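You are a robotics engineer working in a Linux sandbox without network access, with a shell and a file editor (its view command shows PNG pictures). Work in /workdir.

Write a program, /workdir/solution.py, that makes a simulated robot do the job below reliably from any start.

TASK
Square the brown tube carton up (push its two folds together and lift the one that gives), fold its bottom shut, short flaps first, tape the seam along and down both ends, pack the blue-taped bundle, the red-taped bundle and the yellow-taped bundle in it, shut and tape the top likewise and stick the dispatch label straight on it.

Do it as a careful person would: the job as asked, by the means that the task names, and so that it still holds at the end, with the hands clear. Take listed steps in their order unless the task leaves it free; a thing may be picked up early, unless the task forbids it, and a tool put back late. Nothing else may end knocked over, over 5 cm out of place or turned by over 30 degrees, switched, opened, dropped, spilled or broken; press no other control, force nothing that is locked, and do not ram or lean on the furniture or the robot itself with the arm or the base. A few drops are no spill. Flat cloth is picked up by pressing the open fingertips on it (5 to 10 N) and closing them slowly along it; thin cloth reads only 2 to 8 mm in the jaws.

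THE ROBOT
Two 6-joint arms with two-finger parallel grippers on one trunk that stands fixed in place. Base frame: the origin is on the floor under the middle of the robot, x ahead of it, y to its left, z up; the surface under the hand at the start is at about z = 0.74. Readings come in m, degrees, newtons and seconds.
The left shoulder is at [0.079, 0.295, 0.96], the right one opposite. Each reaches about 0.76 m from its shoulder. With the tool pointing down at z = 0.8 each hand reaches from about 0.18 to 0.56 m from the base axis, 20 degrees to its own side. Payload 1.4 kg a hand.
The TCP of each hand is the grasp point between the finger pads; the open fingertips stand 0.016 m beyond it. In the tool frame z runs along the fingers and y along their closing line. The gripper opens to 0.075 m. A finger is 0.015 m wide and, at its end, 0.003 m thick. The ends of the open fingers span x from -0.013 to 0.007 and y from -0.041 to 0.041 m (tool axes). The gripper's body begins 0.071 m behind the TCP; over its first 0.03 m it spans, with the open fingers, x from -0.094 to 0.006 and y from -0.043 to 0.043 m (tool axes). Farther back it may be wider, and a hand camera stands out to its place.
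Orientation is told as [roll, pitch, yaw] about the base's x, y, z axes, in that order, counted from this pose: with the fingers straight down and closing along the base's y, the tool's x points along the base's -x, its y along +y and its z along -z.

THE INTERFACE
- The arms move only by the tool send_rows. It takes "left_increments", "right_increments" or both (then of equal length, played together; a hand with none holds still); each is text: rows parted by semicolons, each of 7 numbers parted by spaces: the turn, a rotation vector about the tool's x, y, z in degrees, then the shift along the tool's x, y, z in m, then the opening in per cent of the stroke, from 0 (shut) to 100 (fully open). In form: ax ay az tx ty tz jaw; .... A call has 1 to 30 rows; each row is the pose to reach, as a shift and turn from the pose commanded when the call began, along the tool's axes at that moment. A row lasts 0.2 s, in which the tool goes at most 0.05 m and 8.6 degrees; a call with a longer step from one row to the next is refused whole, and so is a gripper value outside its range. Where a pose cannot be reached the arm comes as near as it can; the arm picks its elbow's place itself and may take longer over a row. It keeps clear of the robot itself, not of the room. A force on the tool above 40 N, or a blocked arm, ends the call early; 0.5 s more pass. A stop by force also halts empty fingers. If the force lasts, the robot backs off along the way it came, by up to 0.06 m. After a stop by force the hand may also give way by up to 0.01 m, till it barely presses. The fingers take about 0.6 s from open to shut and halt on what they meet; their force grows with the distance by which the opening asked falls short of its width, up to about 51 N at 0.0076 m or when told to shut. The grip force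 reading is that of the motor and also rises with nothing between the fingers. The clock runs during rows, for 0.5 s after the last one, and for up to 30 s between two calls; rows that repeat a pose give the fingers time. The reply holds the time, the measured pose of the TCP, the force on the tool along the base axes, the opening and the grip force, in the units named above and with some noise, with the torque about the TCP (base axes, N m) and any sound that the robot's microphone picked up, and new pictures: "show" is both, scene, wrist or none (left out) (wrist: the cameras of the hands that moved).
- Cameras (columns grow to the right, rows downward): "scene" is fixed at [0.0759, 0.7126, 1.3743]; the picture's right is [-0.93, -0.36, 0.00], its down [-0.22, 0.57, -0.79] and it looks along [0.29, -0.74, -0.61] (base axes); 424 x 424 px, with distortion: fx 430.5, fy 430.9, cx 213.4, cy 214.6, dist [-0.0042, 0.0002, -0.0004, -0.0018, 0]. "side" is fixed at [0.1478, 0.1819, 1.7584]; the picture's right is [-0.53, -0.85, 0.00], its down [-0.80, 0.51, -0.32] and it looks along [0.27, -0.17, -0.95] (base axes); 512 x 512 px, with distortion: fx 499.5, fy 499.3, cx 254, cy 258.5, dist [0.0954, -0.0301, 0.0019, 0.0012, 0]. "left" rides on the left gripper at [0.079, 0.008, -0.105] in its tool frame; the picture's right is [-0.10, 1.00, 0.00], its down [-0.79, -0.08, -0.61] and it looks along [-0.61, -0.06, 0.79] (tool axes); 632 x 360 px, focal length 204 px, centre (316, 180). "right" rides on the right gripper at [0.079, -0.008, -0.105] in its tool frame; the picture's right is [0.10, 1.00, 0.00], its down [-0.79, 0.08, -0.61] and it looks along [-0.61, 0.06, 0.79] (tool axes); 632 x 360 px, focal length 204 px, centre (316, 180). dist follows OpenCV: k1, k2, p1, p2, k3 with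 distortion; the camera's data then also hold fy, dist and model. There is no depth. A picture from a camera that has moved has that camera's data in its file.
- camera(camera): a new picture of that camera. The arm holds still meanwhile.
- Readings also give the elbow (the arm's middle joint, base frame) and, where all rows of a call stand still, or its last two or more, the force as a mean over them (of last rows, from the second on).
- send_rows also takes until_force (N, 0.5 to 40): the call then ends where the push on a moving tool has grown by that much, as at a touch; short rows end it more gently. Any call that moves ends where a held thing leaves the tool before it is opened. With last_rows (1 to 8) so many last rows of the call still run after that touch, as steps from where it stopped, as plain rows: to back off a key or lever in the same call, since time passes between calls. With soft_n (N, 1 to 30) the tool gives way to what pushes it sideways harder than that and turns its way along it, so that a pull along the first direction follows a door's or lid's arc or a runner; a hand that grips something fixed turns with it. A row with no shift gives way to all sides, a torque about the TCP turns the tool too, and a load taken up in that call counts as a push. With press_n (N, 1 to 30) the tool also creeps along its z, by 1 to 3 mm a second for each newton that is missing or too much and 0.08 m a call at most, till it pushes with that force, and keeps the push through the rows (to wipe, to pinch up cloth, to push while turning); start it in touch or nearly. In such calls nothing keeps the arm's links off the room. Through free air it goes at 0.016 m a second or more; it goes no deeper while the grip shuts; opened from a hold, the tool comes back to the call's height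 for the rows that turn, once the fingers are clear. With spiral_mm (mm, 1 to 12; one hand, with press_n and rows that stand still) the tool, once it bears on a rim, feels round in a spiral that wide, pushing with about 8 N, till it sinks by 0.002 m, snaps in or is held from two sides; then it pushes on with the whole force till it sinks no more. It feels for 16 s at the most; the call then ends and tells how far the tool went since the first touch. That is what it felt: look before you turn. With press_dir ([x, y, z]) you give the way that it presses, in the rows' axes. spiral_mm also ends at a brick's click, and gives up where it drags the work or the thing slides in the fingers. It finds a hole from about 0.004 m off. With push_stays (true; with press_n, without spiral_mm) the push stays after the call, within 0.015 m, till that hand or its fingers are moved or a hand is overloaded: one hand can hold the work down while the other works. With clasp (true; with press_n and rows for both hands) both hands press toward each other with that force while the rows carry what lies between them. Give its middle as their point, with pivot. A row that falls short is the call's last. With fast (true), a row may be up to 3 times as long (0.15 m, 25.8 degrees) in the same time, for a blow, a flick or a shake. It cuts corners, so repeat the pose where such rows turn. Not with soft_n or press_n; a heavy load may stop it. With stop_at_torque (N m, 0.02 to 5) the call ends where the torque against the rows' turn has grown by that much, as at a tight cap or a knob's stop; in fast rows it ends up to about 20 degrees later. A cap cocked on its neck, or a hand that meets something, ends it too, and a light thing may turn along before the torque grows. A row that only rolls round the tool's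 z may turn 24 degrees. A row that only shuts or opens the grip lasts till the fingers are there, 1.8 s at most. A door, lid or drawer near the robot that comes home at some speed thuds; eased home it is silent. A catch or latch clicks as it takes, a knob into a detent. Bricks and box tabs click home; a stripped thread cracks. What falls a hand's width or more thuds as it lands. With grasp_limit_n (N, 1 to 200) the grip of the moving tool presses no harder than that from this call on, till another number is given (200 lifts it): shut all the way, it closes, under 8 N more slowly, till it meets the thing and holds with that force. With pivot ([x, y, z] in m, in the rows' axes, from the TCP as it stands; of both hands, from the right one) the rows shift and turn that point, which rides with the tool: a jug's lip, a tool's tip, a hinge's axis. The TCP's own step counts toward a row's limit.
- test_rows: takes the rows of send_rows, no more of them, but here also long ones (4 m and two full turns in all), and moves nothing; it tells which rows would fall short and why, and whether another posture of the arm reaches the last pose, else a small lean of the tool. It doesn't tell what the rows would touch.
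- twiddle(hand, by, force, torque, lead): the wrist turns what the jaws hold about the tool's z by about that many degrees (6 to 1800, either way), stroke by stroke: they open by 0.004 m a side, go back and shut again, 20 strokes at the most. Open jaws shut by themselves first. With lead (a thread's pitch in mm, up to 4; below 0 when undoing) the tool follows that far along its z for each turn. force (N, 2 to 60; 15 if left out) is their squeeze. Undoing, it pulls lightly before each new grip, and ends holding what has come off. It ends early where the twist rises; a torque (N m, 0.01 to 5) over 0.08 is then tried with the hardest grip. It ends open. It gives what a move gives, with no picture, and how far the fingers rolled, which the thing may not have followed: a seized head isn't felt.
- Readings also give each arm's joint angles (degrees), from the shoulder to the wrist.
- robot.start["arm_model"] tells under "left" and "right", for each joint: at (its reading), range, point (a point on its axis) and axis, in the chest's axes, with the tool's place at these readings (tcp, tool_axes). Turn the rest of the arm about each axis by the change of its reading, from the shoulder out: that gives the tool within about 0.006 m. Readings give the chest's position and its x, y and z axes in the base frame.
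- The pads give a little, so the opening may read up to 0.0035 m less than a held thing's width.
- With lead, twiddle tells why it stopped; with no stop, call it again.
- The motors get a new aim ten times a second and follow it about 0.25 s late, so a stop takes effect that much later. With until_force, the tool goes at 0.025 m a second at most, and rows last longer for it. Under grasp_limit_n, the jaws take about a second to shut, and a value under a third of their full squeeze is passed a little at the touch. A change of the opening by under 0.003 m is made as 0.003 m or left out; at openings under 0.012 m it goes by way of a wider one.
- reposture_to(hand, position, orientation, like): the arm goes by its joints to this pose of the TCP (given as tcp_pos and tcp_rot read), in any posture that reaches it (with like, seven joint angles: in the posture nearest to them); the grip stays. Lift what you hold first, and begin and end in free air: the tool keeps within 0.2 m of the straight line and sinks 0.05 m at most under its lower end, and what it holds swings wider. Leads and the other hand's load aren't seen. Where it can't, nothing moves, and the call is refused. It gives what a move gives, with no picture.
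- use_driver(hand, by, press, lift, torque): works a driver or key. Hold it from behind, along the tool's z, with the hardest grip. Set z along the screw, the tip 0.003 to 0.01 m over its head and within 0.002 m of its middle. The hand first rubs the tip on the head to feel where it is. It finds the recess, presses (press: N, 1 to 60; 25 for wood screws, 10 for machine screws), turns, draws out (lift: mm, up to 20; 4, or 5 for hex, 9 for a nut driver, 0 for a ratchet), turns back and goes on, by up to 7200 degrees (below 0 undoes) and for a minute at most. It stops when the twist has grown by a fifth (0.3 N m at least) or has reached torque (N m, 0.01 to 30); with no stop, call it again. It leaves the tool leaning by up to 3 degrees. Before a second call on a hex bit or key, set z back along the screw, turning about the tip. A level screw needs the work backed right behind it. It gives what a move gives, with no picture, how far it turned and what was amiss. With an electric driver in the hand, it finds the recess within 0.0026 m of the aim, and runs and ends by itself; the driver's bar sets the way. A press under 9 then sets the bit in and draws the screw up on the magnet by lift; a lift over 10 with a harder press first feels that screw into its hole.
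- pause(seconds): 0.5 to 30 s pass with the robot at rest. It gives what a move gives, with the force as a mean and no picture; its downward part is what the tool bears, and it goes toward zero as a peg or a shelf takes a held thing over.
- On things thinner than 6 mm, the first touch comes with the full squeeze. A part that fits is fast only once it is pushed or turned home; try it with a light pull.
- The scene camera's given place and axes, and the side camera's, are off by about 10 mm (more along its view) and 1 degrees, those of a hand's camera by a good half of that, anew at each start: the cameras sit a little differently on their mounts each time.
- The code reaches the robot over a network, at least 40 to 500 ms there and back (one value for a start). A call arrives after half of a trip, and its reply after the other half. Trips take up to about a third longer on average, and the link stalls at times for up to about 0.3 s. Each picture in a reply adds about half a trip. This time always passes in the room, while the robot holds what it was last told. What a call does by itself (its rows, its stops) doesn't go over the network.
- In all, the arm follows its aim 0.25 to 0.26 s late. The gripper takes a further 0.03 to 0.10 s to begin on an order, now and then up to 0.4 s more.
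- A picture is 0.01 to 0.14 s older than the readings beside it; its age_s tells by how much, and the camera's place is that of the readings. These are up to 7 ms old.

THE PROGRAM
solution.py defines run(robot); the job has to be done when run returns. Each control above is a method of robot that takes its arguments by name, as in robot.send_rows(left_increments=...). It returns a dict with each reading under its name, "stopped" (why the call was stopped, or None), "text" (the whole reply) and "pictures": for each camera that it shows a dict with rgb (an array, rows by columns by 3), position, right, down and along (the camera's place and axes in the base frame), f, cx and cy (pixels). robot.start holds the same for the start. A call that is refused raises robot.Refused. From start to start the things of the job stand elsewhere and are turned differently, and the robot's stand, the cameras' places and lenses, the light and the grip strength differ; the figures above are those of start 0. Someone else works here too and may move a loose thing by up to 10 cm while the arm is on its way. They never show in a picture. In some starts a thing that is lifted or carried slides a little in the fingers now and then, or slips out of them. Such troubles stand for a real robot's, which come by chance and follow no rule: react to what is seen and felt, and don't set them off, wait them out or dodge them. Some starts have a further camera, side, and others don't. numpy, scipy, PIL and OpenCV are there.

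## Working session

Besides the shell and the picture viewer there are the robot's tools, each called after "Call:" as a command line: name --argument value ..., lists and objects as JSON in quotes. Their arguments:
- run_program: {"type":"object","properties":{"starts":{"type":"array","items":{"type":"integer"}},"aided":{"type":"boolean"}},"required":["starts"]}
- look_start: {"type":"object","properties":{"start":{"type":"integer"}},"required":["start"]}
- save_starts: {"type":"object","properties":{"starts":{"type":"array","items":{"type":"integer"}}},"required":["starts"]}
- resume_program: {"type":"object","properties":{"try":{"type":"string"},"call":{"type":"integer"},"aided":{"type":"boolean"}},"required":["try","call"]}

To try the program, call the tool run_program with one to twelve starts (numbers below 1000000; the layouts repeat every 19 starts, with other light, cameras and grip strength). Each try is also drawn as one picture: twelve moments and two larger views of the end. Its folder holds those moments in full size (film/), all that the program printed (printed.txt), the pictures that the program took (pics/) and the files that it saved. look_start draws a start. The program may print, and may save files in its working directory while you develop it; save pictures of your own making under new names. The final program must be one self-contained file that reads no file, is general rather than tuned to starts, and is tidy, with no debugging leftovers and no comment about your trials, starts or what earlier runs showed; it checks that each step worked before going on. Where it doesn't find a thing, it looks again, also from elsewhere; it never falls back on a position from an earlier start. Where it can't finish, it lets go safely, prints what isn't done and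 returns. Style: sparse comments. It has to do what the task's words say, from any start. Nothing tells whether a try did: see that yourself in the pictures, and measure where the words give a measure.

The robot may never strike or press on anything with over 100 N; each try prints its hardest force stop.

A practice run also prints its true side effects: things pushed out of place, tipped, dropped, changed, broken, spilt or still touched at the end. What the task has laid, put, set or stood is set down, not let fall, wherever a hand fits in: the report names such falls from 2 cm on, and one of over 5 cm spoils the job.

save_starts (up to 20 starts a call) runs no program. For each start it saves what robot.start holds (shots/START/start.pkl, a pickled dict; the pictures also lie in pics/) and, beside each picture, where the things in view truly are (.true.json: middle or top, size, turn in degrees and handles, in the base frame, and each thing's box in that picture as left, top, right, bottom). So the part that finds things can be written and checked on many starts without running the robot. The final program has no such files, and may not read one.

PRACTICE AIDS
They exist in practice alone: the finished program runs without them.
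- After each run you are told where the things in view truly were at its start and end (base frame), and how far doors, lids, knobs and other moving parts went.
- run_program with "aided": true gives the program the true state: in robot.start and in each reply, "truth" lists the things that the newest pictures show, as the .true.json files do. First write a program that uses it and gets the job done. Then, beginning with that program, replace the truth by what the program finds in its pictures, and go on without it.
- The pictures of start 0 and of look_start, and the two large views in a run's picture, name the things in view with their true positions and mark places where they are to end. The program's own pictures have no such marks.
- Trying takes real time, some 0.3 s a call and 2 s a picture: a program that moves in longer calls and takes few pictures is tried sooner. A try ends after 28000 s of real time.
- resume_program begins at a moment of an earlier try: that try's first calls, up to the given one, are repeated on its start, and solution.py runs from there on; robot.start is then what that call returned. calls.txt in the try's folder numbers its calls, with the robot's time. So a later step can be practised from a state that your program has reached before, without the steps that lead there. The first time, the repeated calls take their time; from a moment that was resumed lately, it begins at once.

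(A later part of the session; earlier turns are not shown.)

```bash
cd /workdir && cat src/70_opening.py src/50_things.py
```

```text
# ---------------------------------------------------------------- clearing the table

WORK_PLACE = vec(0.38, -0.08, TABLE)


class Clearing(Planner):
    @plan(facing=EITHER, lean=(-10, 0, 55, 12))
    def taking(self, at, bundle, c):
        grip = with_point(TIP, vec(0, 0, 0.011), aim(90 * (1 - sign(c.facing)), c.lean))
        path = (at @ grip).moved(z=column(0.07, 0))
        ease = self.ease(self.stance("left", path, bundle.jaw), without=[bundle.name], avoid=self.boxes["carton"])
        return SimpleNamespace(ease=ease + 6, grip=grip, ready={"left": (path.listed()[0], bundle.jaw)})

    def parking(self, at, bundle, grip):
        """How well a place suits a bundle: for the hand, among the other things, and for being away from the work."""
        box, upright = bundle.boxes(at)[0], with_point(TIP, vec(0, 0, 0.011), aim(90 * (1 - sign(grip.R[1, 1]))))
        hands = [self.ease(self.stance("left", (at @ g).moved(z=column(0.07, 0)), bundle.jaw), without=[bundle.name]) for g in (grip, upright)]
        points = box.points((7, 2, 1))
        remote = np.minimum(norm(points - WORK_PLACE) - 0.53, FLAT.boxes(self.carton.at)[0].distance(points) - 0.16).min(-1)
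        return 2 * least(*hands), 2 * least(self.room(box, [bundle.name]) - 30, self.support(box) - 15), 400 * np.minimum(remote, 0)

    def parking_place(self, bundle, grip):
        """A better place for a bundle, or None."""
        c = search(lambda c: self.parking(spot(c.x, c.y, c.yaw), bundle, grip), 12, 2,
                   x=(0.2, 0.42, 0.6, 2), y=(0.1, 0.7, 0.75, 2), yaw=(-180, 0, 180, 0))
        goal = spot(c.x, c.y, c.yaw)
        (hand, _, remote), (*fits, better) = self.parking(self.at[bundle.name], bundle, grip), self.parking(goal, bundle, grip)
        return goal if min(fits) > 0 and (better > remote + 10 or hand < 20) else None

    def park(self, bundle):
        motion = self.best(self.taking, self.at[bundle.name], bundle)
        goal = self.parking_place(bundle, motion.grip)
        if goal:
            self.lift(bundle, self.taking, bundle, facing=motion.c.facing)
            self.lay(bundle, goal)

    def clear_table(self):
        self.place(Lying(self.at["carton"], 2))
        waiting = sorted(BUNDLES, key=lambda bundle: norm(self.at[bundle.name].p - self.carton.at.p))

        def park_next():
            self.park(waiting[-1])
            waiting.pop()

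        self.persist(lambda: not waiting, park_next, 8)


# ---------------------------------------------------------------- squaring the carton up

FOLD, HINGE, FLAP_EDGE, FORK = vec(-0.123, 0, 0.002), vec(0.12, 0, 0.003), 0.1305, 60


def toward(at, x=0.0, y=0.0, z=0.0):
    return act(at.R, vec(x, y, z))


def on_wall(at, angle, radius, out=0.0, along=0.0):
    """A place on the rising wall of the lying carton."""
    return at @ (HINGE + vec(radius * cos(angle) + out * sin(angle), along, radius * sin(angle) - out * cos(angle)))


def pinch(flap, along, radius, facing, lean):
    return with_point(TIP, flap @ vec(0, along, radius), flap.R @ aim(90 * facing, lean))


class Opening(Clearing):
    cracked, pin_height, right_error, packed = False, 0.0055, 0.0, ()

    @plan(left_along=(-0.04, 0, 0.04, 1), left_yaw=(-150, -45, 60, 1), left_lean=(0, 15, 45),
          right_along=(-0.04, 0, 0.04, 1), right_yaw=(-60, 45, 150, 1), right_lean=(0, 15, 45))
    def sliding(self, carton, goal, c):
        lying = isinstance(carton, Lying)
        places = ((-0.085, 0.008), (0.105, 0.011)) if lying else ((0.09, carton.height + 0.002), (-0.09, carton.height + 0.002))
        turns = aim(c.left_yaw - carton.at.yaw, c.left_lean), aim(c.right_yaw - carton.at.yaw, c.right_lean)
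        tips = {hand: carton.at.blend(goal, column(0, 0.25, 0.5, 0.75, 1)) @ with_point(TIP, vec(x, along, z), R)
                for hand, (x, z), along, R in zip(HANDS, places, (c.left_along, c.right_along), turns)}
        on_way, clear = carton.at.blend(goal, column(0.25, 0.5, 0.75, 1)), 0.04 + lying * WIDTH * sin(carton.corner)
        ease = least(self.ease(*[self.stance(hand, tips[hand].moved(z=column(clear, 0, 0, 0, 0))) for hand in HANDS]),
                     15 * lying + self.room(FLAT.boxes(on_way)[0] if lying else carton.but(at=on_way).bulk()),
                     15 + self.support(Box(on_way, (-0.12, -0.07, 0), (0.12, 0.07, 0))))
        return SimpleNamespace(ease=ease, tips=tips, clear=clear, ready={hand: (tips[hand].listed()[0].moved(z=clear), 0) for hand in HANDS})

    def slide(self, goal):
        """Both hands press on the flat or shut carton and draw it along."""
        m, before = self.prepare(self.sliding, goal), self.carton
        down, pull = (9.0, 4.0) if self.packed else (4.0, 2.2 if isinstance(before, Lying) else 1.4)
        ends = {hand: m.tips[hand].listed() for hand in HANDS}
        self.move(0.05, **{hand: [ends[hand][0].moved(z=0.005), pushing(hand, ends[hand][0], -down * UP)] for hand in HANDS})
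        self.move(0.05, 15, **{hand: pushing(hand, m.tips[hand], pull * unit(ends[hand][-1].p - ends[hand][0].p) - down * UP) for hand in HANDS})
        self.move(0.06, **{hand: [ends[hand][-1], ends[hand][-1].moved(z=m.clear + 0.01)] for hand in HANDS})
        self.place(before.but(at=goal))
        self.review(HANDS, before, *self.guesses())
        self.cracked &= self.carton.corner > 6

    @plan(end=EITHER, pin_at=(-0.07, 0.005, 0.01), pin_turn=(-36, 0, 36, 3), pin_tilt=(7, 9, 10), camera=EITHER, swing=(-30, 0, 30), lean=(36, 44, 54))
    def cracking(self, carton, c):
        at, end, camera = carton.at, sign(c.end), sign(c.camera)
        R = at.R @ rx(-end * c.pin_tilt) @ aim(90 * end + c.pin_turn)
        pin = with_point(vec(0.007, 0, 0.016), at @ vec(c.pin_at, end * FLAP_EDGE, 0), R)
        out = toward(at, y=end)
        finger = TIP - vec(0, camera * 0.2 * STROKE, 0)
        R = at.R @ aim(180 + c.swing, c.lean, 90 * camera)
        angles = column(1, 3, 6, 10, 15, 20, 25, 30)
        lift = with_point(finger, on_wall(at, angles, 0.148, along=end * 0.103) - 0.002 * UP, R)
        inward = np.minimum(angles, 4)
        force = toward(at, -inward * cos(angles) - 2 * sin(angles), 0, 2 * cos(angles) - inward * sin(angles))
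        beside = with_point(finger, on_wall(at, column(0, 0, 15, 30), column(0.195, 0.14, 0.14, 0.14), along=end * 0.103), R)
        risen = carton.but(corner=30)
        left = self.stance("left", Pose(pin.p + out * column(0.015, -0.012, -0.012, -0.012)[..., None], pin.R))
        ease = least(self.ease(left, self.stance("right", beside, 40)), self.ease(left, touch=risen.boxes()) + 8,
                     self.room(Box(at, (-0.124, -0.131, 0), (0.284, 0.131, 0.1))), 15 + self.support(Box(at, (-0.12, -0.07, 0), (0.12, 0.07, 0))))
        start = with_point(finger, at @ vec(0.295, end * 0.103, 0.001), R)
        return SimpleNamespace(ease=ease, pin=pin, out=out, lift=lift, force=force, finger=finger, start=start,
                               ready={"left": (Pose(pin.p + 0.012 * out + 0.035 * UP, pin.R), 0), "right": (start.moved(z=0.03), 40)})

    def crack(self):
        """The left fingertip pins the rim of the lower flap, which stands out a little, while the right lifts the fold."""
        m = self.prepare(self.cracking)
        outside = Pose(m.pin.p + 0.01 * m.out, m.pin.R)
        higher = self.feel_table(left=outside, right=m.start)
        level, near = outside.moved(z=higher["left"] + self.pin_height), vec(0.004, 0.004, 0.0012)
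        self.exact(near, left=level, right=m.start.moved(z=higher["right"] + 0.0035))
        for inward in (0.007, 0.013, 0.019):
            self.exact(near, left=Pose(level.p - inward * m.out, level.R))
        pinned = Pose(self.tool("left").p - 0.003 * UP, m.pin.R)
        pushed = m.out * min(0.0, (pinned.p - m.pin.p) @ m.out + 0.004)
        self.move(0.04, left=pushing("left", pinned.moved(z=-0.002), -3 * UP - 0.3 * m.out))
        rim = self.tool("left").p[2] - outside.p[2] - higher["left"]
        self.pin_height += -0.0015 if rim > 0.005 else 0.0008
        if rim > 0.005:
            self.move(0.05, left=[pinned, m.ready["left"][0]])
            raise Trouble("the fingertip has missed the flap's rim")
        self.move(0.05, left=pushing("left", pinned, -11 * UP - 0.5 * m.out))
        for inward in (0.012, 0.024):
            self.exact(near, right=m.start.moved(*pushed + toward(self.carton.at, -inward, 0, higher["right"] + 0.0025)))
        self.move(0.03, right=pushing("right", m.lift.moved(*pushed + higher["right"] * UP), m.force, m.finger))
        self.move(0.05, left=[pinned, Pose(pinned.p + 0.015 * m.out + 0.012 * UP, pinned.R), m.ready["left"][0].moved(z=0.03)])
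        at = self.carton.at.moved(*pushed)
        away = toward(at, 1)
        top = self.tool("right")
        self.move(0.05, right=[Pose(top.p + 0.03 * away - 0.035 * UP, top.R), m.start.moved(z=0.012), m.start.moved(z=0.05)])
        self.place(self.carton.but(at=at, corner=6))
        self.cracked, self.right_error = True, higher["right"]
        self.review(HANDS)

    @plan(left_tilt=(-25, 0, 25), left_camera=EITHER, right_tilt=(-25, 0, 25), right_camera=EITHER, lean=(25, 30, 35))
    def squaring(self, carton, c):
        at, camera = carton.at, sign(c.right_camera)

        def left(angle, out=0.0):
            R = at.R @ rx(c.left_tilt) @ aim(0, np.interp(angle, (50, 100), (31, 58)), 90 * sign(c.left_camera))
            return with_point(TIP, at @ (FOLD - vec(out, 0, 0)), R)

        R, finger = at.R @ rx(c.right_tilt) @ aim(180, c.lean, 90 * camera), TIP - vec(0, camera * FORK * STROKE / 200, 0)

        def right(angle, out=0.0):
            deep = np.interp(angle, (60, 110), (0.013, 0.022))
            slope = np.maximum(angle, 90 - c.lean)
            fold = on_wall(at, angle, WIDTH, CARD / 2) + (0.002 + self.right_error) * UP
            return with_point(finger, fold + toward(at, out - deep * cos(slope), 0, -deep * sin(slope)), R)

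        angles, outs = column(5, 30, 60, 90, 115), column(0.02, 0, 0, 0, 0)
        ease = least(self.ease(self.stance("left", left(angles, outs)), self.stance("right", right(angles, outs), FORK)),
                     self.ease(self.stance("left", left(115).along(z=-0.08))), self.ease(self.stance("right", right(135), FORK)),
                     self.room(Box(at, (-0.124, -0.131, 0), (0.28, 0.131, 0.1))), self.room(Box(at, (-0.24, -0.131, 0.05), (0.2, 0.131, 0.167))))
        angle = np.maximum(carton.corner, 5)
        return SimpleNamespace(ease=ease, left=left, right=right, finger=finger,
                               ready={"left": (left(angle, 0.018).moved(z=0.03), 0), "right": (right(angle, 0.025).moved(z=0.03), FORK)})

    def square(self):
        """The hands push the two folds together while the right one, forked over its fold, rises; bent well past square, the tube stays so."""
        m = self.prepare(self.squaring)
        at, first = self.carton.at, max(self.carton.corner, 5)
        self.exact(0.002, left=m.left(first, 0.006).moved(z=0.006), right=m.right(first, 0.018))
        self.move(0.05, left=pushing("left", m.left(first, 0.006), -6 * UP))
        at = at.along(-0.006)
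        m = self.squaring(self.carton.but(at=at), m.c)
        angles = column(first, first, *np.arange(first, 90, 5), 90, 95, 100, 105, 110, 115, 118)
        push = np.interp(angles, (15, 20, 30, 35, 45, 50, 70, 80, 90, 118), (12, 8, 8, 6, 6, 4, 4, 3, 2.5, 1))
        push[:2] *= column(0.25, 0.65)
        right = m.right(angles)
        line = unit(at @ FOLD - right @ m.finger) * push[..., None] + UP * np.interp(angles, (80, 100, 118), (0.5, 0, -3))[..., None]
        backing = -line * vec(0.8, 0.8, 0) - UP * np.interp(angles, (30, 80), (6, 2))[..., None]
        lefts, rights = pushing("left", m.left(angles), backing).listed(), pushing("right", right, line, m.finger).listed()
        half, self.cracked = max(3, int((angles < 48).sum())), False
        self.move(0.04, left=lefts[:half], right=rights[:half])
        between = (self.tool("right") @ m.finger - self.tool("left") @ TIP) - (right.listed()[half - 1] @ m.finger - at @ FOLD)
        if between @ toward(at, 1) > 0.025:
            self.move(0.05, left=[*lefts[half - 1::-1], m.ready["left"][0]], right=[*rights[half - 1::-1], m.right(first, 0.035), m.right(first, 0.035).moved(z=0.03)])
            raise Trouble("the tube has stayed flat")
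        self.move(0.04, left=lefts[half:], right=rights[half:])
        self.move(0.04, right=pushing("right", m.right(118), -4 * UP))
        self.move(0.1, left=m.left(115).along(z=-0.08))
        self.place(self.carton.but(at=at, corner=122))
        self.rest("left")
        angles, down = column(122, 126, 130, 135, 135, 135, 125, 115, 105, 95), column(4, 4, 4, 4, 5, 5, 2.5, 2, 1.5, 0)
        self.move(0.05, right=[pushing("right", m.right(angles), toward(at, 0, 0, -down)), m.right(95, 0.03).moved(z=0.05)])
        self.place(self.carton.but(corner=88))
        self.review(HANDS, *self.guesses())

    def open_up(self):
        x, y, yaw = *self.carton.at.p[:2], self.carton.at.yaw
        begun = self.carton.corner > 15 or self.cracked

        def uses(carton):
            return [(self.squaring, carton)] + ([] if begun else [(self.cracking, carton), (self.grasping, carton.but(corner=88), "right")])

        if self.well_placed(uses, -6 if begun else 12, self.sliding, self.slide, x=(0.25, x, 0.6), y=(-0.25, y, 0.35), yaw=(yaw - 50, yaw, yaw + 50)):
            self.square() if begun else self.crack()

    def square_up(self):
        self.persist(lambda: self.carton.corner > 68, self.open_up, 10)

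    # ------------------------------------------------------------ standing it up

    def upper_pinch(self, carton, bend, c):
        return pinch(carton.flap(1, -bend), c.along, FLAP - 0.035, sign(c.facing), c.lean)

    @plan(facing=EITHER, lean=(-20, 25, 70, 2), along=(-0.06, 0, 0.06, 2), bend=(5, 15, 25))
    def grasping(self, carton, hand, c):
        first = self.upper_pinch(carton, c.bend, c)
        arm = self.stance(hand, first.along(z=column(-0.05, 0)), 70)
        ease = least(self.ease(arm, touch=[carton.leaf(1, -c.bend)]), 8 + self.ease(arm, avoid=[carton.leaf(k) for k in (0, 2, 3)]))
        return SimpleNamespace(ease=ease, first=first)

    @plan(**grasping.ranges, last=(70, 85, 90))
    def standing(self, carton, hand, goal, c):
        goal = goal.turned(rz(180.0 * (np.abs(wrap(goal.yaw - carton.at.yaw - 30)) > 90)))
        grasp = self.grasping(carton, hand, c)
        grip, half = carton.frame.inv() @ self.upper_pinch(carton, 0, c), CARD + WIDTH / 2 * sin(carton.corner)
        foot, end = (carton.frame @ Pose((0, -half, -carton.height), rx(-90))), goal.along(y=-half)

        def tilted(foot, tilt):
            return foot @ Pose(R=rx(90 - tilt)) @ Pose((0, half, carton.height))

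        share = column(*np.linspace(0, 1, 7))
        frames = tilted(foot.blend(end, share).moved(z=0.03), c.bend + share * (c.last - 5 - c.bend))
        tilts = c.last - 10 + column(0, 0.5, 1) * (100 - c.last)
        hinge = carton.frame.inv() @ carton.flap(1, 0)
        landing = tilted(end, tilts) @ hinge.turned(ry(-(tilts - np.minimum(tilts, c.last)))) @ (hinge.inv() @ grip)
        final = tilted(end, 90) @ hinge.turned(ry(c.last - 90)) @ (hinge.inv() @ grip)
        bulk = Box(frames, (-0.13, -half, -carton.height), (0.13, half, FLAP))
        ease = least(grasp.ease, self.ease(self.stance(hand, frames @ grip)), self.ease(self.stance(hand, landing)), self.room(bulk),
                     25 + self.support(Carton(goal).bulk()), self.ease(self.stance(hand, final.along(z=-0.05), 50)))
        return SimpleNamespace(ease=ease, first=grasp.first, carry=frames @ grip, landing=landing, final=final,
                               ready={hand: (grasp.first.along(z=-0.055), 70)})

    def stand(self, hand, goal):
        """Pinches the upper flap, swings the carton upright just clear of the table, and sets it down."""
        m = self.prepare(self.standing, hand, goal)
        lying = self.carton
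        self.move(0.05, **{hand: m.first.moved(z=-0.012)})
        self.move(0.05, jaw={hand: 0}, **{hand: [m.first] * 3})
        if not 0.001 < self.width(hand) < 0.006:
            self.grip(hand, 60)
            raise Trouble("the flap is not in the fingers")
        upright = Carton(goal, min(lying.corner, 90), OPEN, lying.sealed)
        try:
            self.move(0.08, 25, **{hand: pushing(hand, m.carry, UP)})
            self.move(0.05, **{hand: m.landing})
            self.grip(hand, 50)
            self.move(0.06, **{hand: m.final.along(z=-0.05)})
        except Trouble:
            self.withdraw()
        self.place(upright)
        self.review([hand], lying)


# ---------------------------------------------------------------- the things

CARD = 0.0036
LENGTH, WIDTH, DEPTH = 0.24, 0.16, 0.101
HALF = ((LENGTH + CARD) / 2, (WIDTH + CARD) / 2)
SPAN = (WIDTH / 2, LENGTH / 2) * 2
FLAP, SLOT = 0.08, 0.004

# The carton's x points to the robot's left or toward the robot, so the flaps are the left, near, right and far one.
SIDES = ("left", "near", "right", "far")
OPEN, CREASED, TRAPPED, FOLDED, SHUT = (0, 0, 0, 0), (50, 0, 50, 0), (85, 0, 85, 35), (85, 42, 85, 42), (90, 90, 90, 90)
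FLAP_STAGES = (OPEN, (0, 0, 50, 0), CREASED, TRAPPED, FOLDED, SHUT)


class Carton:
    """Stands at a spot, its lower end open or sealed. The frame is in the middle of the upper mouth, x along the seam.

    Sides count round from +x, so 0 and 2 are the short ones."""

    def __init__(self, at, corner=90.0, flaps=OPEN, sealed=False):
        self.at, self.corner, self.flaps, self.sealed = at, corner, tuple(flaps), sealed
        self.height = DEPTH + 0.001 + (CARD if sealed else FLAP)
        self.frame = self.mouth()

    def mouth(self):
        return self.at.along(z=self.height)

    def but(self, **changes):
        return type(self)(**{"at": self.at, "corner": self.corner, "flaps": self.flaps, "sealed": self.sealed, **changes})

    def reversed(self):
        return self.but(at=self.at.turned(rz(180)), flaps=self.flaps[2:] + self.flaps[:2])

    def wall(self, k):
        """The middle of a wall's upper edge: x outward, y along the edge."""
        slant = vec(cos(self.corner), sin(self.corner), 0)
        middle, facing = (vec(LENGTH / 2, 0, 0), self.corner - 90) if k % 2 == 0 else (WIDTH / 2 * slant, 90)
        return self.frame @ (Pose(R=rz(180 * (k // 2))) @ Pose(middle, rz(facing)).along(CARD / 2))

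    def flap(self, k, angle):
        """A flap's axes: x out of its outer face, z from its hinge to its edge."""
        return self.wall(k).along(z=-CARD * (k % 2 == 0)).turned(ry(-np.asarray(angle)))

    def shapes(self):
        solids = []
        for k, half in enumerate(SPAN):
            lower = self.wall(k).along(z=-DEPTH + CARD * (k % 2 == 0)).turned(rx(180) @ ry(-90 * self.sealed))
            solids.append(slab(self.wall(k), (-CARD / 2, -half, -DEPTH), (CARD / 2, half, 0)))
            solids += [slab(pose, (-CARD / 2, SLOT - half, 0), (CARD / 2, half - SLOT, FLAP)) for pose in (self.flap(k, self.flaps[k]), lower)]
        return [("card", solids)]

    def walls(self):
        return [Box(self.wall(k), (-CARD / 2, -half, -self.height), (CARD / 2, half, 0)) for k, half in enumerate(SPAN)]

    def leaf(self, k, angle=None):
        flap = self.flap(k, self.flaps[k] if angle is None else angle)
        return Box(flap, (-CARD / 2, SLOT - SPAN[k], 0), (CARD / 2, SPAN[k] - SLOT, FLAP))

    def boxes(self):
        return self.walls() + [self.leaf(k) for k in range(4)]

    def bulk(self, above=0.0):
        return Box(self.frame, (-HALF[0] - CARD / 2, -HALF[1] - CARD / 2, -self.height), (HALF[0] + CARD / 2, HALF[1] + CARD / 2, above))


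class Lying(Carton):
    """On a long wall, with the spot under the middle of it: x toward the fold that rises, y away from the mouth."""

    def mouth(self):
        return self.at @ Pose(vec(WIDTH / 2 * cos(self.corner), -DEPTH / 2, CARD + WIDTH / 2 * sin(self.corner)), rx(90))


def row(colour, z, xs, ys, weight=1.0):
    return [(colour, x, y, z, weight) for x in np.atleast_1d(xs) for y in np.atleast_1d(ys)]


def ring(colour, z, x, y, radius, count):
    return [(colour, x + radius * cos(a), y + radius * sin(a), z, 1.0) for a in np.arange(count) * 360 / count]


FLAT = SimpleNamespace(
    name="carton", yaws=np.arange(-165, -14, 3), least=0.45,
    probes=row("card", 0.008, np.linspace(-0.105, 0.265, 7), (-0.112, 0, 0.112)) + row("card", 0.008, (-0.105, 0.265), (-0.055, 0.055))
    + row("card", 0.008, np.linspace(-0.1, 0.26, 6), (-0.15, 0.15), -1) + row("card", 0.008, (-0.14, 0.3), (-0.1, -0.03, 0.03, 0.1), -1),
    shapes=lambda at: Lying(at, 2).shapes(),
    boxes=lambda at: [Box(at, (-0.124, -0.131, 0), (0.284, 0.131, 0.013))])

BAND, BUNDLE_HALF = 0.062, vec(0.11, 0.019, 0.0175)


def bundle(colour):
    return SimpleNamespace(
        name=colour + " bundle", colour=colour, yaws=np.arange(-90, 90, 5), least=0.45, share=0.25,
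        hand="left", jaw=80, squeeze=40, leeway=0.006, widths=(0.029, 0.047), weight=4.0,
        balls=np.array([(x, 0, BUNDLE_HALF[2], 0.02) for x in np.linspace(-0.095, 0.095, 7)]),
        probes=row(colour, 0.025, (-BAND - 0.005, -BAND + 0.005, BAND - 0.005, BAND + 0.005), (-0.006, 0.006))
        + row(colour, 0.025, (-0.1, -0.02, 0.02, 0.1), 0, -1),
        shapes=lambda at: [(colour, [drum(at @ Pose((x, 0, 0.017), ry(90)), 0.019, -0.012, 0.012, 12) for x in (-BAND, BAND)])],
        boxes=lambda at: [Box(at.along(z=BUNDLE_HALF[2]), -BUNDLE_HALF, BUNDLE_HALF)])


BUNDLES = [bundle(colour) for colour in ("blue", "red", "yellow")]

# The tape gun lies on its side, its nose toward +x.
ROLL, ROLLER, GUN_MIDDLE = vec(0.034, 0.01, 0), vec(0.142, -0.05, 0), 0.029
GUN = SimpleNamespace(
    name="tape gun", yaws=np.arange(-180, 180, 5), least=0.34, share=0.42,
    hand="right", jaw=70, squeeze=200, leeway=0.009, widths=(0.017, 0.026), weight=4.9,
    balls=np.array([(x, -0.017, GUN_MIDDLE, 0.02) for x in (-0.138, -0.105)] + [(0.1, -0.025, GUN_MIDDLE, 0.031), (0.14, -0.043, GUN_MIDDLE, 0.028)]
                   + [(0.028 + 0.03 * cos(a), 0.007 + 0.03 * sin(a), GUN_MIDDLE, 0.03) for a in range(0, 360, 72)]),
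    probes=ring("orange", 0.053, *ROLL[:2], 0.045, 8) + ring("blue", 0.053, *ROLL[:2], 0.024, 4)
    + row("blue", 0.035, np.linspace(-0.14, -0.05, 6), -0.017) + row("blue", 0.035, (-0.12, -0.07), (-0.055, 0.02), -1),
    shapes=lambda at: [("orange", [drum(at.along(*ROLL), 0.053, 0.004, 0.052)]),
                       ("blue", [drum(at.along(*ROLL), 0.036, 0.051, 0.052)]),
                       ("blue", [slab(at, (-0.1535, -0.027, 0.014), (-0.028, -0.007, 0.044))])],
    boxes=lambda at: [Box(at, (-0.155, -0.03, 0), (-0.03, -0.004, 0.048)), Box(at, (-0.035, -0.055, 0), (0.09, 0.064, 0.058)),
                      Box(at, (0.09, -0.063, 0), (0.157, -0.01, 0.056))])

# The label lies on its feeder and overhangs it toward -x.
LABEL_HALF, LABEL_HEIGHT = (0.057, 0.038), 0.0752
LABEL = SimpleNamespace(
    name="label", yaws=np.arange(-60, 91, 5), least=0.35, share=0.55,
    probes=row("white", LABEL_HEIGHT, (-0.048, -0.015, 0.015, 0.048), (-0.03, 0.03))
    + row("white", LABEL_HEIGHT, (-0.04, 0, 0.04), (-0.05, 0.05), -1) + row("white", LABEL_HEIGHT, (-0.07, 0.07), (-0.02, 0.02), -1),
    shapes=lambda at: [("white", [slab(at, (-LABEL_HALF[0], -LABEL_HALF[1], LABEL_HEIGHT), (*LABEL_HALF, LABEL_HEIGHT + 0.0001))])],
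    boxes=lambda at: [Box(at, (-0.036, -0.06, 0), (0.086, 0.06, 0.076)), Box(at, (-0.057, -0.038, 0.072), (0, 0.038, 0.078))])

# The leaflet leans back toward +x from the middle of its foot.
LEANING = 27.0
LEAFLET = SimpleNamespace(
    name="leaflet", yaws=np.arange(-30, 76, 3), least=0.3,
    probes=[probe for z in (0.02, 0.12, 0.24) for x in [z * sin(LEANING) / cos(LEANING)] for probe in
            row("white", z, x, np.linspace(-0.195, 0.195, 7)) + row("white", z, x, (-0.235, 0.235), -1)]
    + row("white", 0.02, -0.035, np.linspace(-0.195, 0.195, 7), -1),
    shapes=lambda at: [("white", [slab(at.turned(ry(LEANING)), (0, -0.21, 0), (0.0001, 0.21, 0.297))])],
    boxes=lambda at: [Box(at.turned(ry(LEANING)), (0, -0.21, -0.05), (0.25, 0.21, 0.297))])
```

```bash
cd /workdir && cat src/40_sight.py src/60_looking.py
```

```text
# ---------------------------------------------------------------- sight

CARD_COLOUR = vec(166, 136, 98)
TINTS = {
    "card": lambda r, g, b, s: np.minimum((r - b) / s - 0.055, 0.33 - (r - b) / s) / 0.06,
    "white": lambda r, g, b, s: np.minimum((b - 125) / 50, (0.09 - np.abs(r - b) / s) / 0.03),
    "orange": lambda r, g, b, s: np.minimum((r - b) / s - 0.22, (r - g) / s - 0.085) / 0.05,
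    "red": lambda r, g, b, s: np.minimum((r - g) / s - 0.1, (r - g - 2.5 * (g - b)) / s - 0.02) / 0.05,
    "yellow": lambda r, g, b, s: np.minimum((g - b - 1.3 * (r - g)) / s - 0.025, (r - b) / s - 0.065) / 0.03,
    "green": lambda r, g, b, s: np.minimum((g - r) / s - 0.006, (g - b) / s + 0.004) / 0.016,
    "blue": lambda r, g, b, s: ((b - r) / s - 0.13) / 0.08,
}


def slab(pose, low, high):
    return pose @ np.array([(x, y, z) for x in (low[0], high[0]) for y in (low[1], high[1]) for z in (low[2], high[2])])


def drum(pose, radius, low, high, sides=20):
    turns = np.arange(sides) * 360 / sides
    return pose @ np.vstack([vec(radius * cos(turns), radius * sin(turns), z) for z in (low, high)])


def gripper_solids(width):
    """The gripper as its own camera sees it, in tool axes."""
    finger = np.array([(0.007, -0.002, 0.017), (-0.01, -0.002, 0.017), (0.007, 0.004, 0.017), (0.006, 0.013, -0.02),
                       (0.006, -0.002, -0.07), (0.006, 0.024, -0.058), (0.006, 0.02, -0.072), (-0.055, -0.002, -0.052)])
    return [(finger + vec(0, width / 2, 0)) * vec(1, side, 1) for side in (1, -1)] + [
        slab(Pose(), (-0.09, -0.046, -0.12), (0.007, 0.046, -0.063))]


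def pick(image, spots, outside=0.0):
    spots = np.float32(spots)
    return cv2.remap(image, spots[..., 0], spots[..., 1], cv2.INTER_LINEAR, borderValue=outside)


class View:
    """A picture, the place of its camera, and what hides things in it."""

    def __init__(self, camera, picture, readings, widths):
        self.camera, self.raw, self.readings, self.widths = camera, picture["rgb"], readings, widths
        u, _, v = np.linalg.svd(np.column_stack([picture["right"], picture["down"], picture["along"]]))
        self.pose = self.given = Pose(picture["position"], u @ v)
        self.mount = readings[camera].inv() @ self.given if camera in HANDS else None
        self.focal = vec(picture["f"], picture.get("fy", picture["f"]))
        self.centre = vec(picture["cx"], picture["cy"]) - 0.5
        self.dist = picture.get("dist")
        self.size = self.raw.shape[:2]

    def develop(self, gain, balls, boxes, solids):
        self.rgb, self.tints = np.float32(self.raw * gain), {}
        rows, columns = np.mgrid[1.5:self.size[0]:4, 1.5:self.size[1]:4]
        rays = unit(vec((columns - self.centre[0]) / self.focal[0], (rows - self.centre[1]) / self.focal[1], 1)) @ self.pose.R.T
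        offsets = balls[:, :3] - self.pose.p
        along = rays @ offsets.T
        front = np.where((along > 0) & (norm(offsets) ** 2 - along ** 2 < balls[:, 3] ** 2), along, 9).min(-1)
        for box in boxes:
            front = np.minimum(front, box.hit(self.pose.p, rays))
        front[self.paint(solids, 4) > 0] = 0
        self.front = cv2.erode(np.float32(front), np.ones((3, 3), np.uint8))

    def project(self, points, pose=None):
        pose = pose or self.pose
        local = (points - pose.p) @ pose.R
        xy = local[..., :2] / np.maximum(local[..., 2:], 0.005)
        if self.dist is not None:
            k1, k2, p1, p2, k3 = self.dist
            x, y = xy[..., 0], xy[..., 1]
            r = np.minimum(x * x + y * y, 0.7)
            grow = 1 + r * (k1 + r * (k2 + r * k3))
            xy = vec(x * grow + 2 * p1 * x * y + p2 * (r + 2 * x * x), y * grow + p1 * (r + 2 * y * y) + 2 * p2 * x * y)
        return xy * self.focal + self.centre

    def depth(self, points):
        return (points - self.pose.p) @ self.pose.R[:, 2]

    def sees(self, points):
        spots = self.project(points)
        inside = ((spots > 3) & (spots < vec(*self.size[::-1]) - 4)).all(-1) & (self.depth(points) > 0.02)
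        cells = np.where(inside[..., None], spots // 4, 0).astype(int)
        return inside & (norm(points - self.pose.p) < self.front[cells[..., 1], cells[..., 0]] + 0.01)

    def paint(self, solids, shrink=1):
        mask = np.zeros([math.ceil((n - (shrink - 1) / 2) / shrink) for n in self.size], np.uint8)
        for solid in solids:
            depth = self.depth(solid) - 0.01
            if (depth < 0).any():
                cuts = [a + (b - a) * da / (da - db) for a, da in zip(solid, depth) for b, db in zip(solid, depth) if da > 0 > db]
                solid = np.array([*solid[depth > 0], *cuts])
            if len(solid):
                spots = (self.project(solid) + 0.5) / shrink - 0.5
                cv2.fillConvexPoly(mask, cv2.convexHull(np.int32(spots * 16)), 1, shift=4)
        return mask

    def tint(self, colour):
        """For each pixel, how surely it has that colour."""
        if colour not in self.tints:
            r, g, b = np.moveaxis(cv2.GaussianBlur(self.rgb, (0, 0), 0.7), -1, 0)
            self.tints[colour] = np.float32(np.clip(TINTS.get(colour, colour)(r, g, b, r + g + b + 30), 0, 1))
        return self.tints[colour]


def evidence(views, colour, points):
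    """For an array of points, from -1 to 1: how surely the cameras see that colour there."""
    total = weights = 0
    for view in views:
        rays = points - view.pose.p
        weight = view.sees(points) * np.abs(rays[..., 2]) / norm(rays) ** 3
        total = total + weight * (2 * pick(view.tint(colour), view.project(points)) - 1)
        weights = weights + weight
    return total / (weights + 0.05)


CELL = 0.005
PLAN = vec(*np.meshgrid(np.arange(0, 1.0, CELL), np.arange(-0.85, 0.85, CELL), indexing="ij"), 0)


def find(views, probes, yaws, allowed=True):
    """The place on the table, and its score, where some probes (colour, x, y, z, weight) fit best."""
    pad, (rows, columns) = 80, PLAN.shape[:2]
    maps = {key: np.pad(np.float32(evidence(views, key[0], PLAN + UP * (TABLE + key[1]))), pad)
            for key in {(colour, z) for colour, _, _, z, _ in probes}}
    best = (-np.inf, None)
    for yaw in yaws:
        total = np.where(allowed, np.zeros((rows, columns), np.float32), -np.inf)
        for colour, x, y, z, weight in probes:
            i, j = np.round(rz(yaw)[:2, :2] @ (x, y) / CELL).astype(int) + pad
            total += weight * maps[colour, z][i:i + rows, j:j + columns]
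        total = cv2.blur(np.maximum(total, -1000), (3, 3))
        if total.max() > best[0]:
            best = total.max(), (*PLAN[np.unravel_index(total.argmax(), total.shape)][:2], yaw)
    return np.array(best[1]), best[0] / sum(abs(probe[4]) for probe in probes)


def outline(view, solids, step=4.0):
    """Points on the outline of some convex solids: two corners, the share between them, and the outward normal."""
    first, found = 0, []
    for solid in solids:
        spots, ahead = view.project(solid), np.flatnonzero(view.depth(solid) > 0.012)
        if len(ahead) > 2:
            hull = ahead[cv2.convexHull(np.float32(spots[ahead]), returnPoints=False).ravel()]
            for i, j in zip(hull, np.roll(hull, -1)):
                along = spots[j] - spots[i]
                length = math.hypot(*along)
                count = min(int(length / step + 0.6), 100)
                found += [(first + i, first + j, (k + 0.5) / count, along[1] / length, -along[0] / length) for k in range(count)]
        first += len(solid)
    found = np.array(found).reshape(-1, 5)
    if not len(found):
        return found
    points = between(np.vstack(solids), found)
    covered = pick(view.paint(solids), (view.project(points) + 2.5 * found[:, 3:])[None])[0] > 0
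    return found[view.sees(points) & ~covered]


def between(corners, samples):
    a, b = corners[samples[:, 0].astype(int)], corners[samples[:, 1].astype(int)]
    return a + samples[:, 2:3] * (b - a)


def seek(view, colour, spots, normals, reach):
    """How far along each normal the colour ends, and how clearly."""
    t = np.arange(-reach - 3, reach + 3.01, 0.5)
    profile = pick(view.tint(colour), spots[:, None] + t[:, None] * normals[:, None], np.nan)
    side = 6 if reach > 5 else 4
    step = np.nan_to_num(cv2.filter2D(profile, -1, np.float32([[1] * side + [0] + [-1] * side]) / side)[:, 6:-6])
    best = (step * (1 - 0.3 * (t[6:-6] / reach) ** 2)).argmax(1)
    shift, clear = t[6:-6][best], step[np.arange(len(best)), best]
    t = np.arange(-2.5, 2.51, 0.5)
    colours = pick(view.rgb, spots[:, None] + (shift[:, None] + t)[..., None] * normals[:, None])
    inner, outer = colours[:, :2].mean(1), colours[:, -2:].mean(1)
    share = np.einsum("ntc,nc->nt", colours - outer[:, None], inner - outer) / (((inner - outer) ** 2).sum(1)[:, None] + 1)
    return shift + 0.5 * (np.clip(share, 0, 1).sum(1) - len(t) / 2), clear


def adjust(model, start, spread, views, reaches=(16, 8, 4, 3), cameras=None, usual=None):
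    """Fits a model's outlines to pictures. model(values) gives (colour, solids) pairs, cameras(values) the views' poses."""
    spread = np.array(spread, float)
    start, x = (np.array(start, float), np.zeros(len(start))) if usual is None else (usual, (start - usual) / spread)
    poses_at = lambda x: cameras(start + x * spread) if cameras else [view.pose for view in views]
    for reach in reaches:
        marks, tried = [], np.zeros(len(views))
        shapes = model(start + x * spread)
        for k, (view, pose) in enumerate(zip(views, poses_at(x))):
            view.pose = pose
            for n, (colour, solids) in enumerate(shapes):
                samples = outline(view, solids)
                if len(samples):
                    spots = view.project(between(np.vstack(solids), samples))
                    shift, clear = seek(view, colour, spots, samples[:, 3:], reach)
                    marks.append((k, n, samples[clear > 0.4], ((spots * samples[:, 3:]).sum(1) + shift)[clear > 0.4]))
                    tried[k] += len(samples)

        def misses(x):
            corners, poses = [np.vstack(solids) for _, solids in model(start + x * spread)], poses_at(x)
            return np.concatenate([np.zeros(0)] + [(views[k].project(between(corners[n], samples), poses[k]) * samples[:, 3:]).sum(1)
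                                                   - edge for k, n, samples, edge in marks])

        miss = misses(x)
        slope = np.column_stack([(misses(x + d) - miss) / 0.001 for d in 0.001 * np.eye(len(x))])
        change = np.zeros(len(x))
        for scale in np.geomspace(reach, max(reach / 6, 1.0), 8):
            weight = 1 / (1 + ((miss + slope @ change) / scale) ** 2) ** 2 / (3 * scale) ** 2
            normal = slope.T @ (slope * weight[:, None]) + np.eye(len(x))
            change = -np.linalg.solve(normal, slope.T @ (weight * miss) + x)
        x = x + change
    owners = np.array([k for k, _, samples, _ in marks for _ in samples], int)
    matched = np.bincount(owners[np.abs(misses(x)) < 2.5], minlength=len(views))
    return SimpleNamespace(values=start + x * spread, doubt=np.sqrt(np.diag(np.linalg.inv(normal))) * spread,
                           matched=matched.sum(), share=matched.sum() / max(tried.sum(), 1), shares=(matched + 3) / (tried + 4))


def overlap(views, colour, solids):
    """How much more of a model's silhouette lies on its colour than off it."""
    total = 0.0
    for view in views:
        shown = view.front > norm(np.vstack(solids).mean(0) - view.pose.p)
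        total += ((2 * view.tint(colour)[1::4, 1::4][:len(shown), :shown.shape[1]] - 1) * shown * view.paint(solids, 4)).sum()
    return total


# ---------------------------------------------------------------- looking

REST = {"left": Pose((0.27, 0.4, 1.0), aim(15, 10)), "right": Pose((0.27, -0.4, 1.0), aim(-15, 10))}
LOW_DOWN = Box(Pose(), (-1, -1, 0), (2, 1, 0.86))
NEAR_ZONE = [LOW_DOWN, Box(Pose(), (0.49, -1, 0), (2, 1, 2)), Box(Pose(), (-1, 0.5, 0), (2, 1, 2)), Box(Pose(), (-1, -1, 0), (2, -0.56, 2))]
OFFSET_SPREAD = vec(1, 1, 1, 3, 3, 3)
MOUNT_SPREAD, STAND_SPREAD = vec(0.004, 0.004, 0.004, 0.6, 0.6, 0.6), vec(0.008, 0.008, 0.015, 1, 1, 1)


class Eyes(Arms):
    def __init__(self, robot):
        super().__init__(robot)
        self.cameras = list(robot.start["pictures"])
        self.fixed = [camera for camera in self.cameras if camera not in HANDS]
        self.fix = {camera: np.zeros(6) for camera in self.cameras}
        self.gain = {camera: np.ones(3) for camera in self.cameras}
        self.first_views = [self.view(camera, picture) for camera, picture in robot.start["pictures"].items()]
        self.mount = {view.camera: view.mount for view in self.first_views}
        self.at = {}

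    def view(self, camera, picture, screens=()):
        view = View(camera, picture, {hand: self.reading(hand) for hand in HANDS}, {hand: self.width(hand) for hand in HANDS})
        return self.develop(view, screens)

    def develop(self, view, screens=()):
        balls, solids = [], []
        view.pose = view.given @ nudge(self.fix[view.camera])
        for hand in HANDS:
            q = self.true_joints(hand, view.readings[hand])
            arm = Stance(hand, q, 100 * view.widths[hand] / STROKE, self.held[hand])
            balls.append(np.column_stack([arm.centres, arm.radii])[GRIPPER if hand == view.camera else 0:])
            if hand == view.camera:
                view.pose = tool_at(hand, q) @ view.mount @ nudge(self.fix[hand])
                solids = [view.pose @ (view.mount.inv() @ solid) for solid in gripper_solids(view.widths[hand])]
        view.develop(self.gain[view.camera], np.vstack(balls), [*TRUNK, *screens], solids)
        return view

    def shoot(self, *cameras, screens=()):
        views = []
        for camera in cameras:
            reply = self.robot.camera(camera=camera)
            self.reply = {**self.reply, **reply}
            views.append(self.view(camera, reply["pictures"][camera], screens))
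        return views

    def eye_pose(self, hand, target, bearing, slope, distance, roll, above=17.0):
        """The tool's pose from which its camera sees the target clear of the fingers."""
        R = aim(bearing, 90 - slope, roll + 90) @ rx(-above)
        return Pose(target, R).along(0, distance * sin(above), -distance * cos(above)) @ self.mount[hand].inv()

    def reach(self, hand, pose):
        try:
            self.go(hand, pose)
        except Trouble:
            return False
        return True

    def peer(self, hand, target, bearing=None, slope=(35, 60, 89), distance=(0.2, 0.27, 0.5), avoid=()):
        """Takes the hand where its camera sees the target well."""
        here, other = self.aimed_joints(hand), self.stance(OTHER[hand])
        ahead = heading(target - ROOT[hand])

        def score(c):
            arm = self.stance(hand, self.eye_pose(hand, target, c.bearing, c.slope, c.distance, c.roll), self.jaw[hand], self.held[hand])
            room = np.minimum(self.ease(arm, beside=other, avoid=[TABLE_TOP, *self.boxes.get("carton", ()), *avoid]), 45)
            return [room - 0.004 * norm((arm.q - here) * SWEEP)]

        c = search(score, 35, bearing=bearing or (ahead - 120, ahead, ahead + 120, 1), slope=slope, distance=distance, roll=(-180, 0, 180, 0))
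        return c.ease > 6 and self.reach(hand, self.eye_pose(hand, target, c.bearing, c.slope, c.distance, c.roll))

    def note(self, thing, values):
        self.at[thing.name] = spot(*values[:3])
        self.boxes[thing.name] = thing.boxes(self.at[thing.name])

    def spy(self, thing, views, near=None):
        """The thing's place on the table as these views show it, or None."""
        allowed = True if near is None else norm((PLAN - near)[..., :2]) < 0.16
        for box in self.boxes.get(GUN.name, ()) if thing is not GUN else ():
            allowed = allowed & (box.distance(PLAN + UP * (TABLE + 0.02)) > 0.09)
        values, score = find(views, thing.probes, thing.yaws, allowed)
        fit = adjust(lambda v: thing.shapes(spot(*v)), values, (0.02, 0.02, 6), views, (8, 4, 3))
        if score > thing.least * (0.6 if fit.share > 0.65 and fit.matched > 60 else 1):
            return fit.values if fit.matched > 12 else values
        return None

    def sweep(self, screens=()):
        """Views of the table all round, from close to the robot."""
        for bearing in (0, 40, -40):
            for hand in HANDS:
                target = ROOT[hand] * vec(1, 0.7, 0) + vec(0.45 * cos(bearing), 0.45 * sin(bearing), TABLE)
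                if self.peer(hand, target, slope=(35, 50, 80), distance=(0.3, 0.45, 0.6), avoid=NEAR_ZONE):
                    yield self.shoot(hand, *self.fixed, screens=screens)

    # ------------------------------------------------------------ calibration

    def telling_poses(self, hand, target, count):
        """Postures that look at the target and differ enough to tell each joint's offset from the camera's own."""
        rng = np.random.default_rng(2)
        draws = rng.uniform((-180, 40, 0.22, -180), (180, 88, 0.5, 180), (12000, 4))
        arm = self.stance(hand, self.eye_pose(hand, target, *draws.T), self.jaw[hand])
        q = arm.q[self.ease(arm, beside=self.stance(OTHER[hand]), avoid=NEAR_ZONE) > 15]
        tool, points, axes = forward(hand, q)
        eye = tool @ self.mount[hand]
        shifts = np.radians(np.cross(axes, eye.p[:, None] - points)) @ eye.R / 0.002
        effects = np.concatenate([shifts, axes @ eye.R / 0.4], -1) * OFFSET_SPREAD[:, None]
        effects = np.concatenate([effects, np.tile(np.diag(MOUNT_SPREAD / vec(*[0.002] * 3, *[0.4] * 3)), (len(q), 1, 1))], 1)
        known, chosen = np.eye(12), []
        for _ in range(min(count, len(q))):
            best = np.linalg.slogdet(known + effects @ flip(effects))[1].argmax()
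            known = known + effects[best] @ effects[best].T
            chosen.append(q[best])
        here = self.aimed_joints(hand)
        while chosen:
            here = chosen.pop(np.argmin([norm((q - here) * SWEEP) for q in chosen]))
            yield tool_at(hand, here)

    def tune(self, views, things, reaches):
        """Fits the joints' offsets, the cameras' places and the things' places to the views, all at once."""
        places = np.ravel([(*self.at[thing.name].p[:2], self.at[thing.name].yaw) for thing in things])
        begun = np.concatenate([*self.offset.values(), *self.fix.values(), places])
        spread = np.concatenate([OFFSET_SPREAD] * 2 + [MOUNT_SPREAD if camera in HANDS else STAND_SPREAD for camera in self.cameras]
                                + [(0.03, 0.03, 6)] * len(things))
        count = 12 + 6 * len(self.cameras)
        joints = [self.true_joints(v.camera, v.readings[v.camera]) - self.offset[v.camera] if v.mount else None for v in views]

        def cameras(values):
            parts = values[:count].reshape(-1, 6)
            offset, fix = dict(zip(HANDS, parts)), {camera: nudge(part) for camera, part in zip(self.cameras, parts[2:])}
            return [(tool_at(v.camera, q + offset[v.camera]) @ v.mount if v.mount else v.given) @ fix[v.camera] for v, q in zip(views, joints)]

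        def model(values):
            return [shape for thing, place in zip(things, values[count:].reshape(-1, 3)) for shape in thing.shapes(spot(*place))]

        fit = adjust(model, begun, spread, views, reaches, cameras, usual=np.append(np.zeros(count), places))
        parts = fit.values[:count].reshape(-1, 6)
        self.offset, self.fix = dict(zip(HANDS, parts)), dict(zip(self.cameras, parts[2:]))
        for thing, place in zip(things, fit.values[count:].reshape(-1, 3)):
            self.note(thing, place)
        for view in views:
            self.develop(view)
        return fit

    def balance(self, views):
        """Scales each camera's colours so that the carton has its usual colour."""
        points = self.at["carton"] @ vec(*np.meshgrid(np.linspace(-0.08, 0.24, 9), np.linspace(-0.09, 0.09, 6)), 0.009)
        for camera in self.cameras:
            colours = np.vstack([np.zeros((0, 3))] + [pick(v.raw, v.project(points))[v.sees(points)] for v in views if v.camera == camera])
            if len(colours) > 15:
                self.gain[camera] = CARD_COLOUR / np.median(colours, 0)
        for view in views:
            self.develop(view)

    def calibrate(self):
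        """The flat carton serves as the target: its outline from many postures tells where the hands truly are."""
        views, sweep = self.first_views, self.sweep()
        for _ in range(4):
            place, score = find(views, FLAT.probes, FLAT.yaws)
            while score < 0.3:
                views = next(sweep, None)
                if views is None:
                    raise Trouble("the carton is nowhere to be seen")
                place, score = find(views, FLAT.probes, FLAT.yaws)
            self.note(FLAT, place)
            views = []
            for hand in HANDS:
                self.go(OTHER[hand], REST[OTHER[hand]])
                views += self.shoot(*self.fixed)
                for pose in self.telling_poses(hand, self.at["carton"] @ vec(0.08, 0, 0), 9):
                    if self.reach(hand, pose):
                        views += self.shoot(hand)
            views += self.shoot(*self.fixed)
            self.note(FLAT, find(views, FLAT.probes, FLAT.yaws)[0])
            self.tune(views, [FLAT], (32, 20, 10))
            self.balance(views)
            fit = self.tune(views, [FLAT], (10, 5, 3))
            if (fit.shares > 0.5).mean() > 0.85:
                return views
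            views = views[-6:]
        raise Trouble("the cameras' pictures of the carton do not agree")

    def map_table(self, views):
        """The table reaches as far as the colour round the carton does, and a green bench may go on from it.

        Walls may stand along the table's remote sides, and may look much like it: no more room is counted on than the things need."""
        hue = lambda r, g, b, s: vec(r - b, 2 * g - r - b) / s[..., None]
        cells = PLAN + UP * TABLE
        away = self.boxes["carton"][0].distance(cells.reshape(-1, 3)).reshape(PLAN.shape[:2])
        near = cells[(away > 0.015) & (away < 0.05)][None]
        colours = np.vstack([pick(v.rgb, v.project(near))[v.sees(near)] for v in views])
        usual = np.median(hue(*colours.T, colours.sum(1) + 30), 0)
        alike = evidence(views, lambda *rgbs: (0.045 - norm(hue(*rgbs) - usual)) / 0.015, cells) > 0.3
        parts = cv2.connectedComponents(cv2.morphologyEx(np.uint8(alike | (away < 0.02)), cv2.MORPH_OPEN, np.ones((4, 4))))[1]
        top = cells[parts == parts.flat[away.argmin()]]
        yaws = np.arange(-45, 45, 0.5) + wrap(self.at["carton"].yaw + 90)
        bounds = np.array([np.percentile(top @ rz(yaw), (0.1, 99.9), axis=0) for yaw in yaws])
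        best = np.prod(np.diff(bounds, axis=1)[:, 0, :2], 1).argmin()
        self.table = Box(Pose(R=rz(yaws[best])), bounds[best, 0] - UP, bounds[best, 1] + UP)
        surface = (self.table.distance(cells) < 0.01) | (evidence(views, "green", cells) > 0.3)
        surface = cv2.morphologyEx(np.uint8(surface), cv2.MORPH_CLOSE, np.ones((4, 4)))
        self.footing = CELL * (cv2.distanceTransform(surface, cv2.DIST_L2, 3) - cv2.distanceTransform(1 - surface, cv2.DIST_L2, 3))
        self.boxes["walls"] = []
        for k in range(4):
            side = self.table.pose.turned(rz(90 * k)).along(self.table.half[k % 2])
            if max((side.inv() @ root)[0] for root in ROOT.values()) < -0.25:
                outermost = max((side.inv() @ at.p)[0] for at in self.at.values())
                self.boxes["walls"].append(Box(side, (min(-0.02, outermost + 0.21), -2, -1), (1, 2, 1)))

    def survey(self):
        self.boxes["near zone"] = NEAR_ZONE
        views, sweep = self.calibrate(), self.sweep()
        things = [GUN, *BUNDLES, LABEL, LEAFLET]
        while True:
            for thing in things:
                place = None if thing.name in self.at else self.spy(thing, views)
                if place is not None:
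                    self.note(thing, place)
            missing = [thing.name for thing in things if thing.name not in self.at]
            more = next(sweep, None) if missing else None
            if more is None:
                break
            views += more
        if set(missing) - {"leaflet"}:
            raise Trouble("not found: " + ", ".join(missing))
        self.tune(views, [FLAT, GUN, LABEL], (5, 3))
        self.go("left", REST["left"])
        self.map_table(views + self.shoot("left"))
        del self.boxes["near zone"]
```

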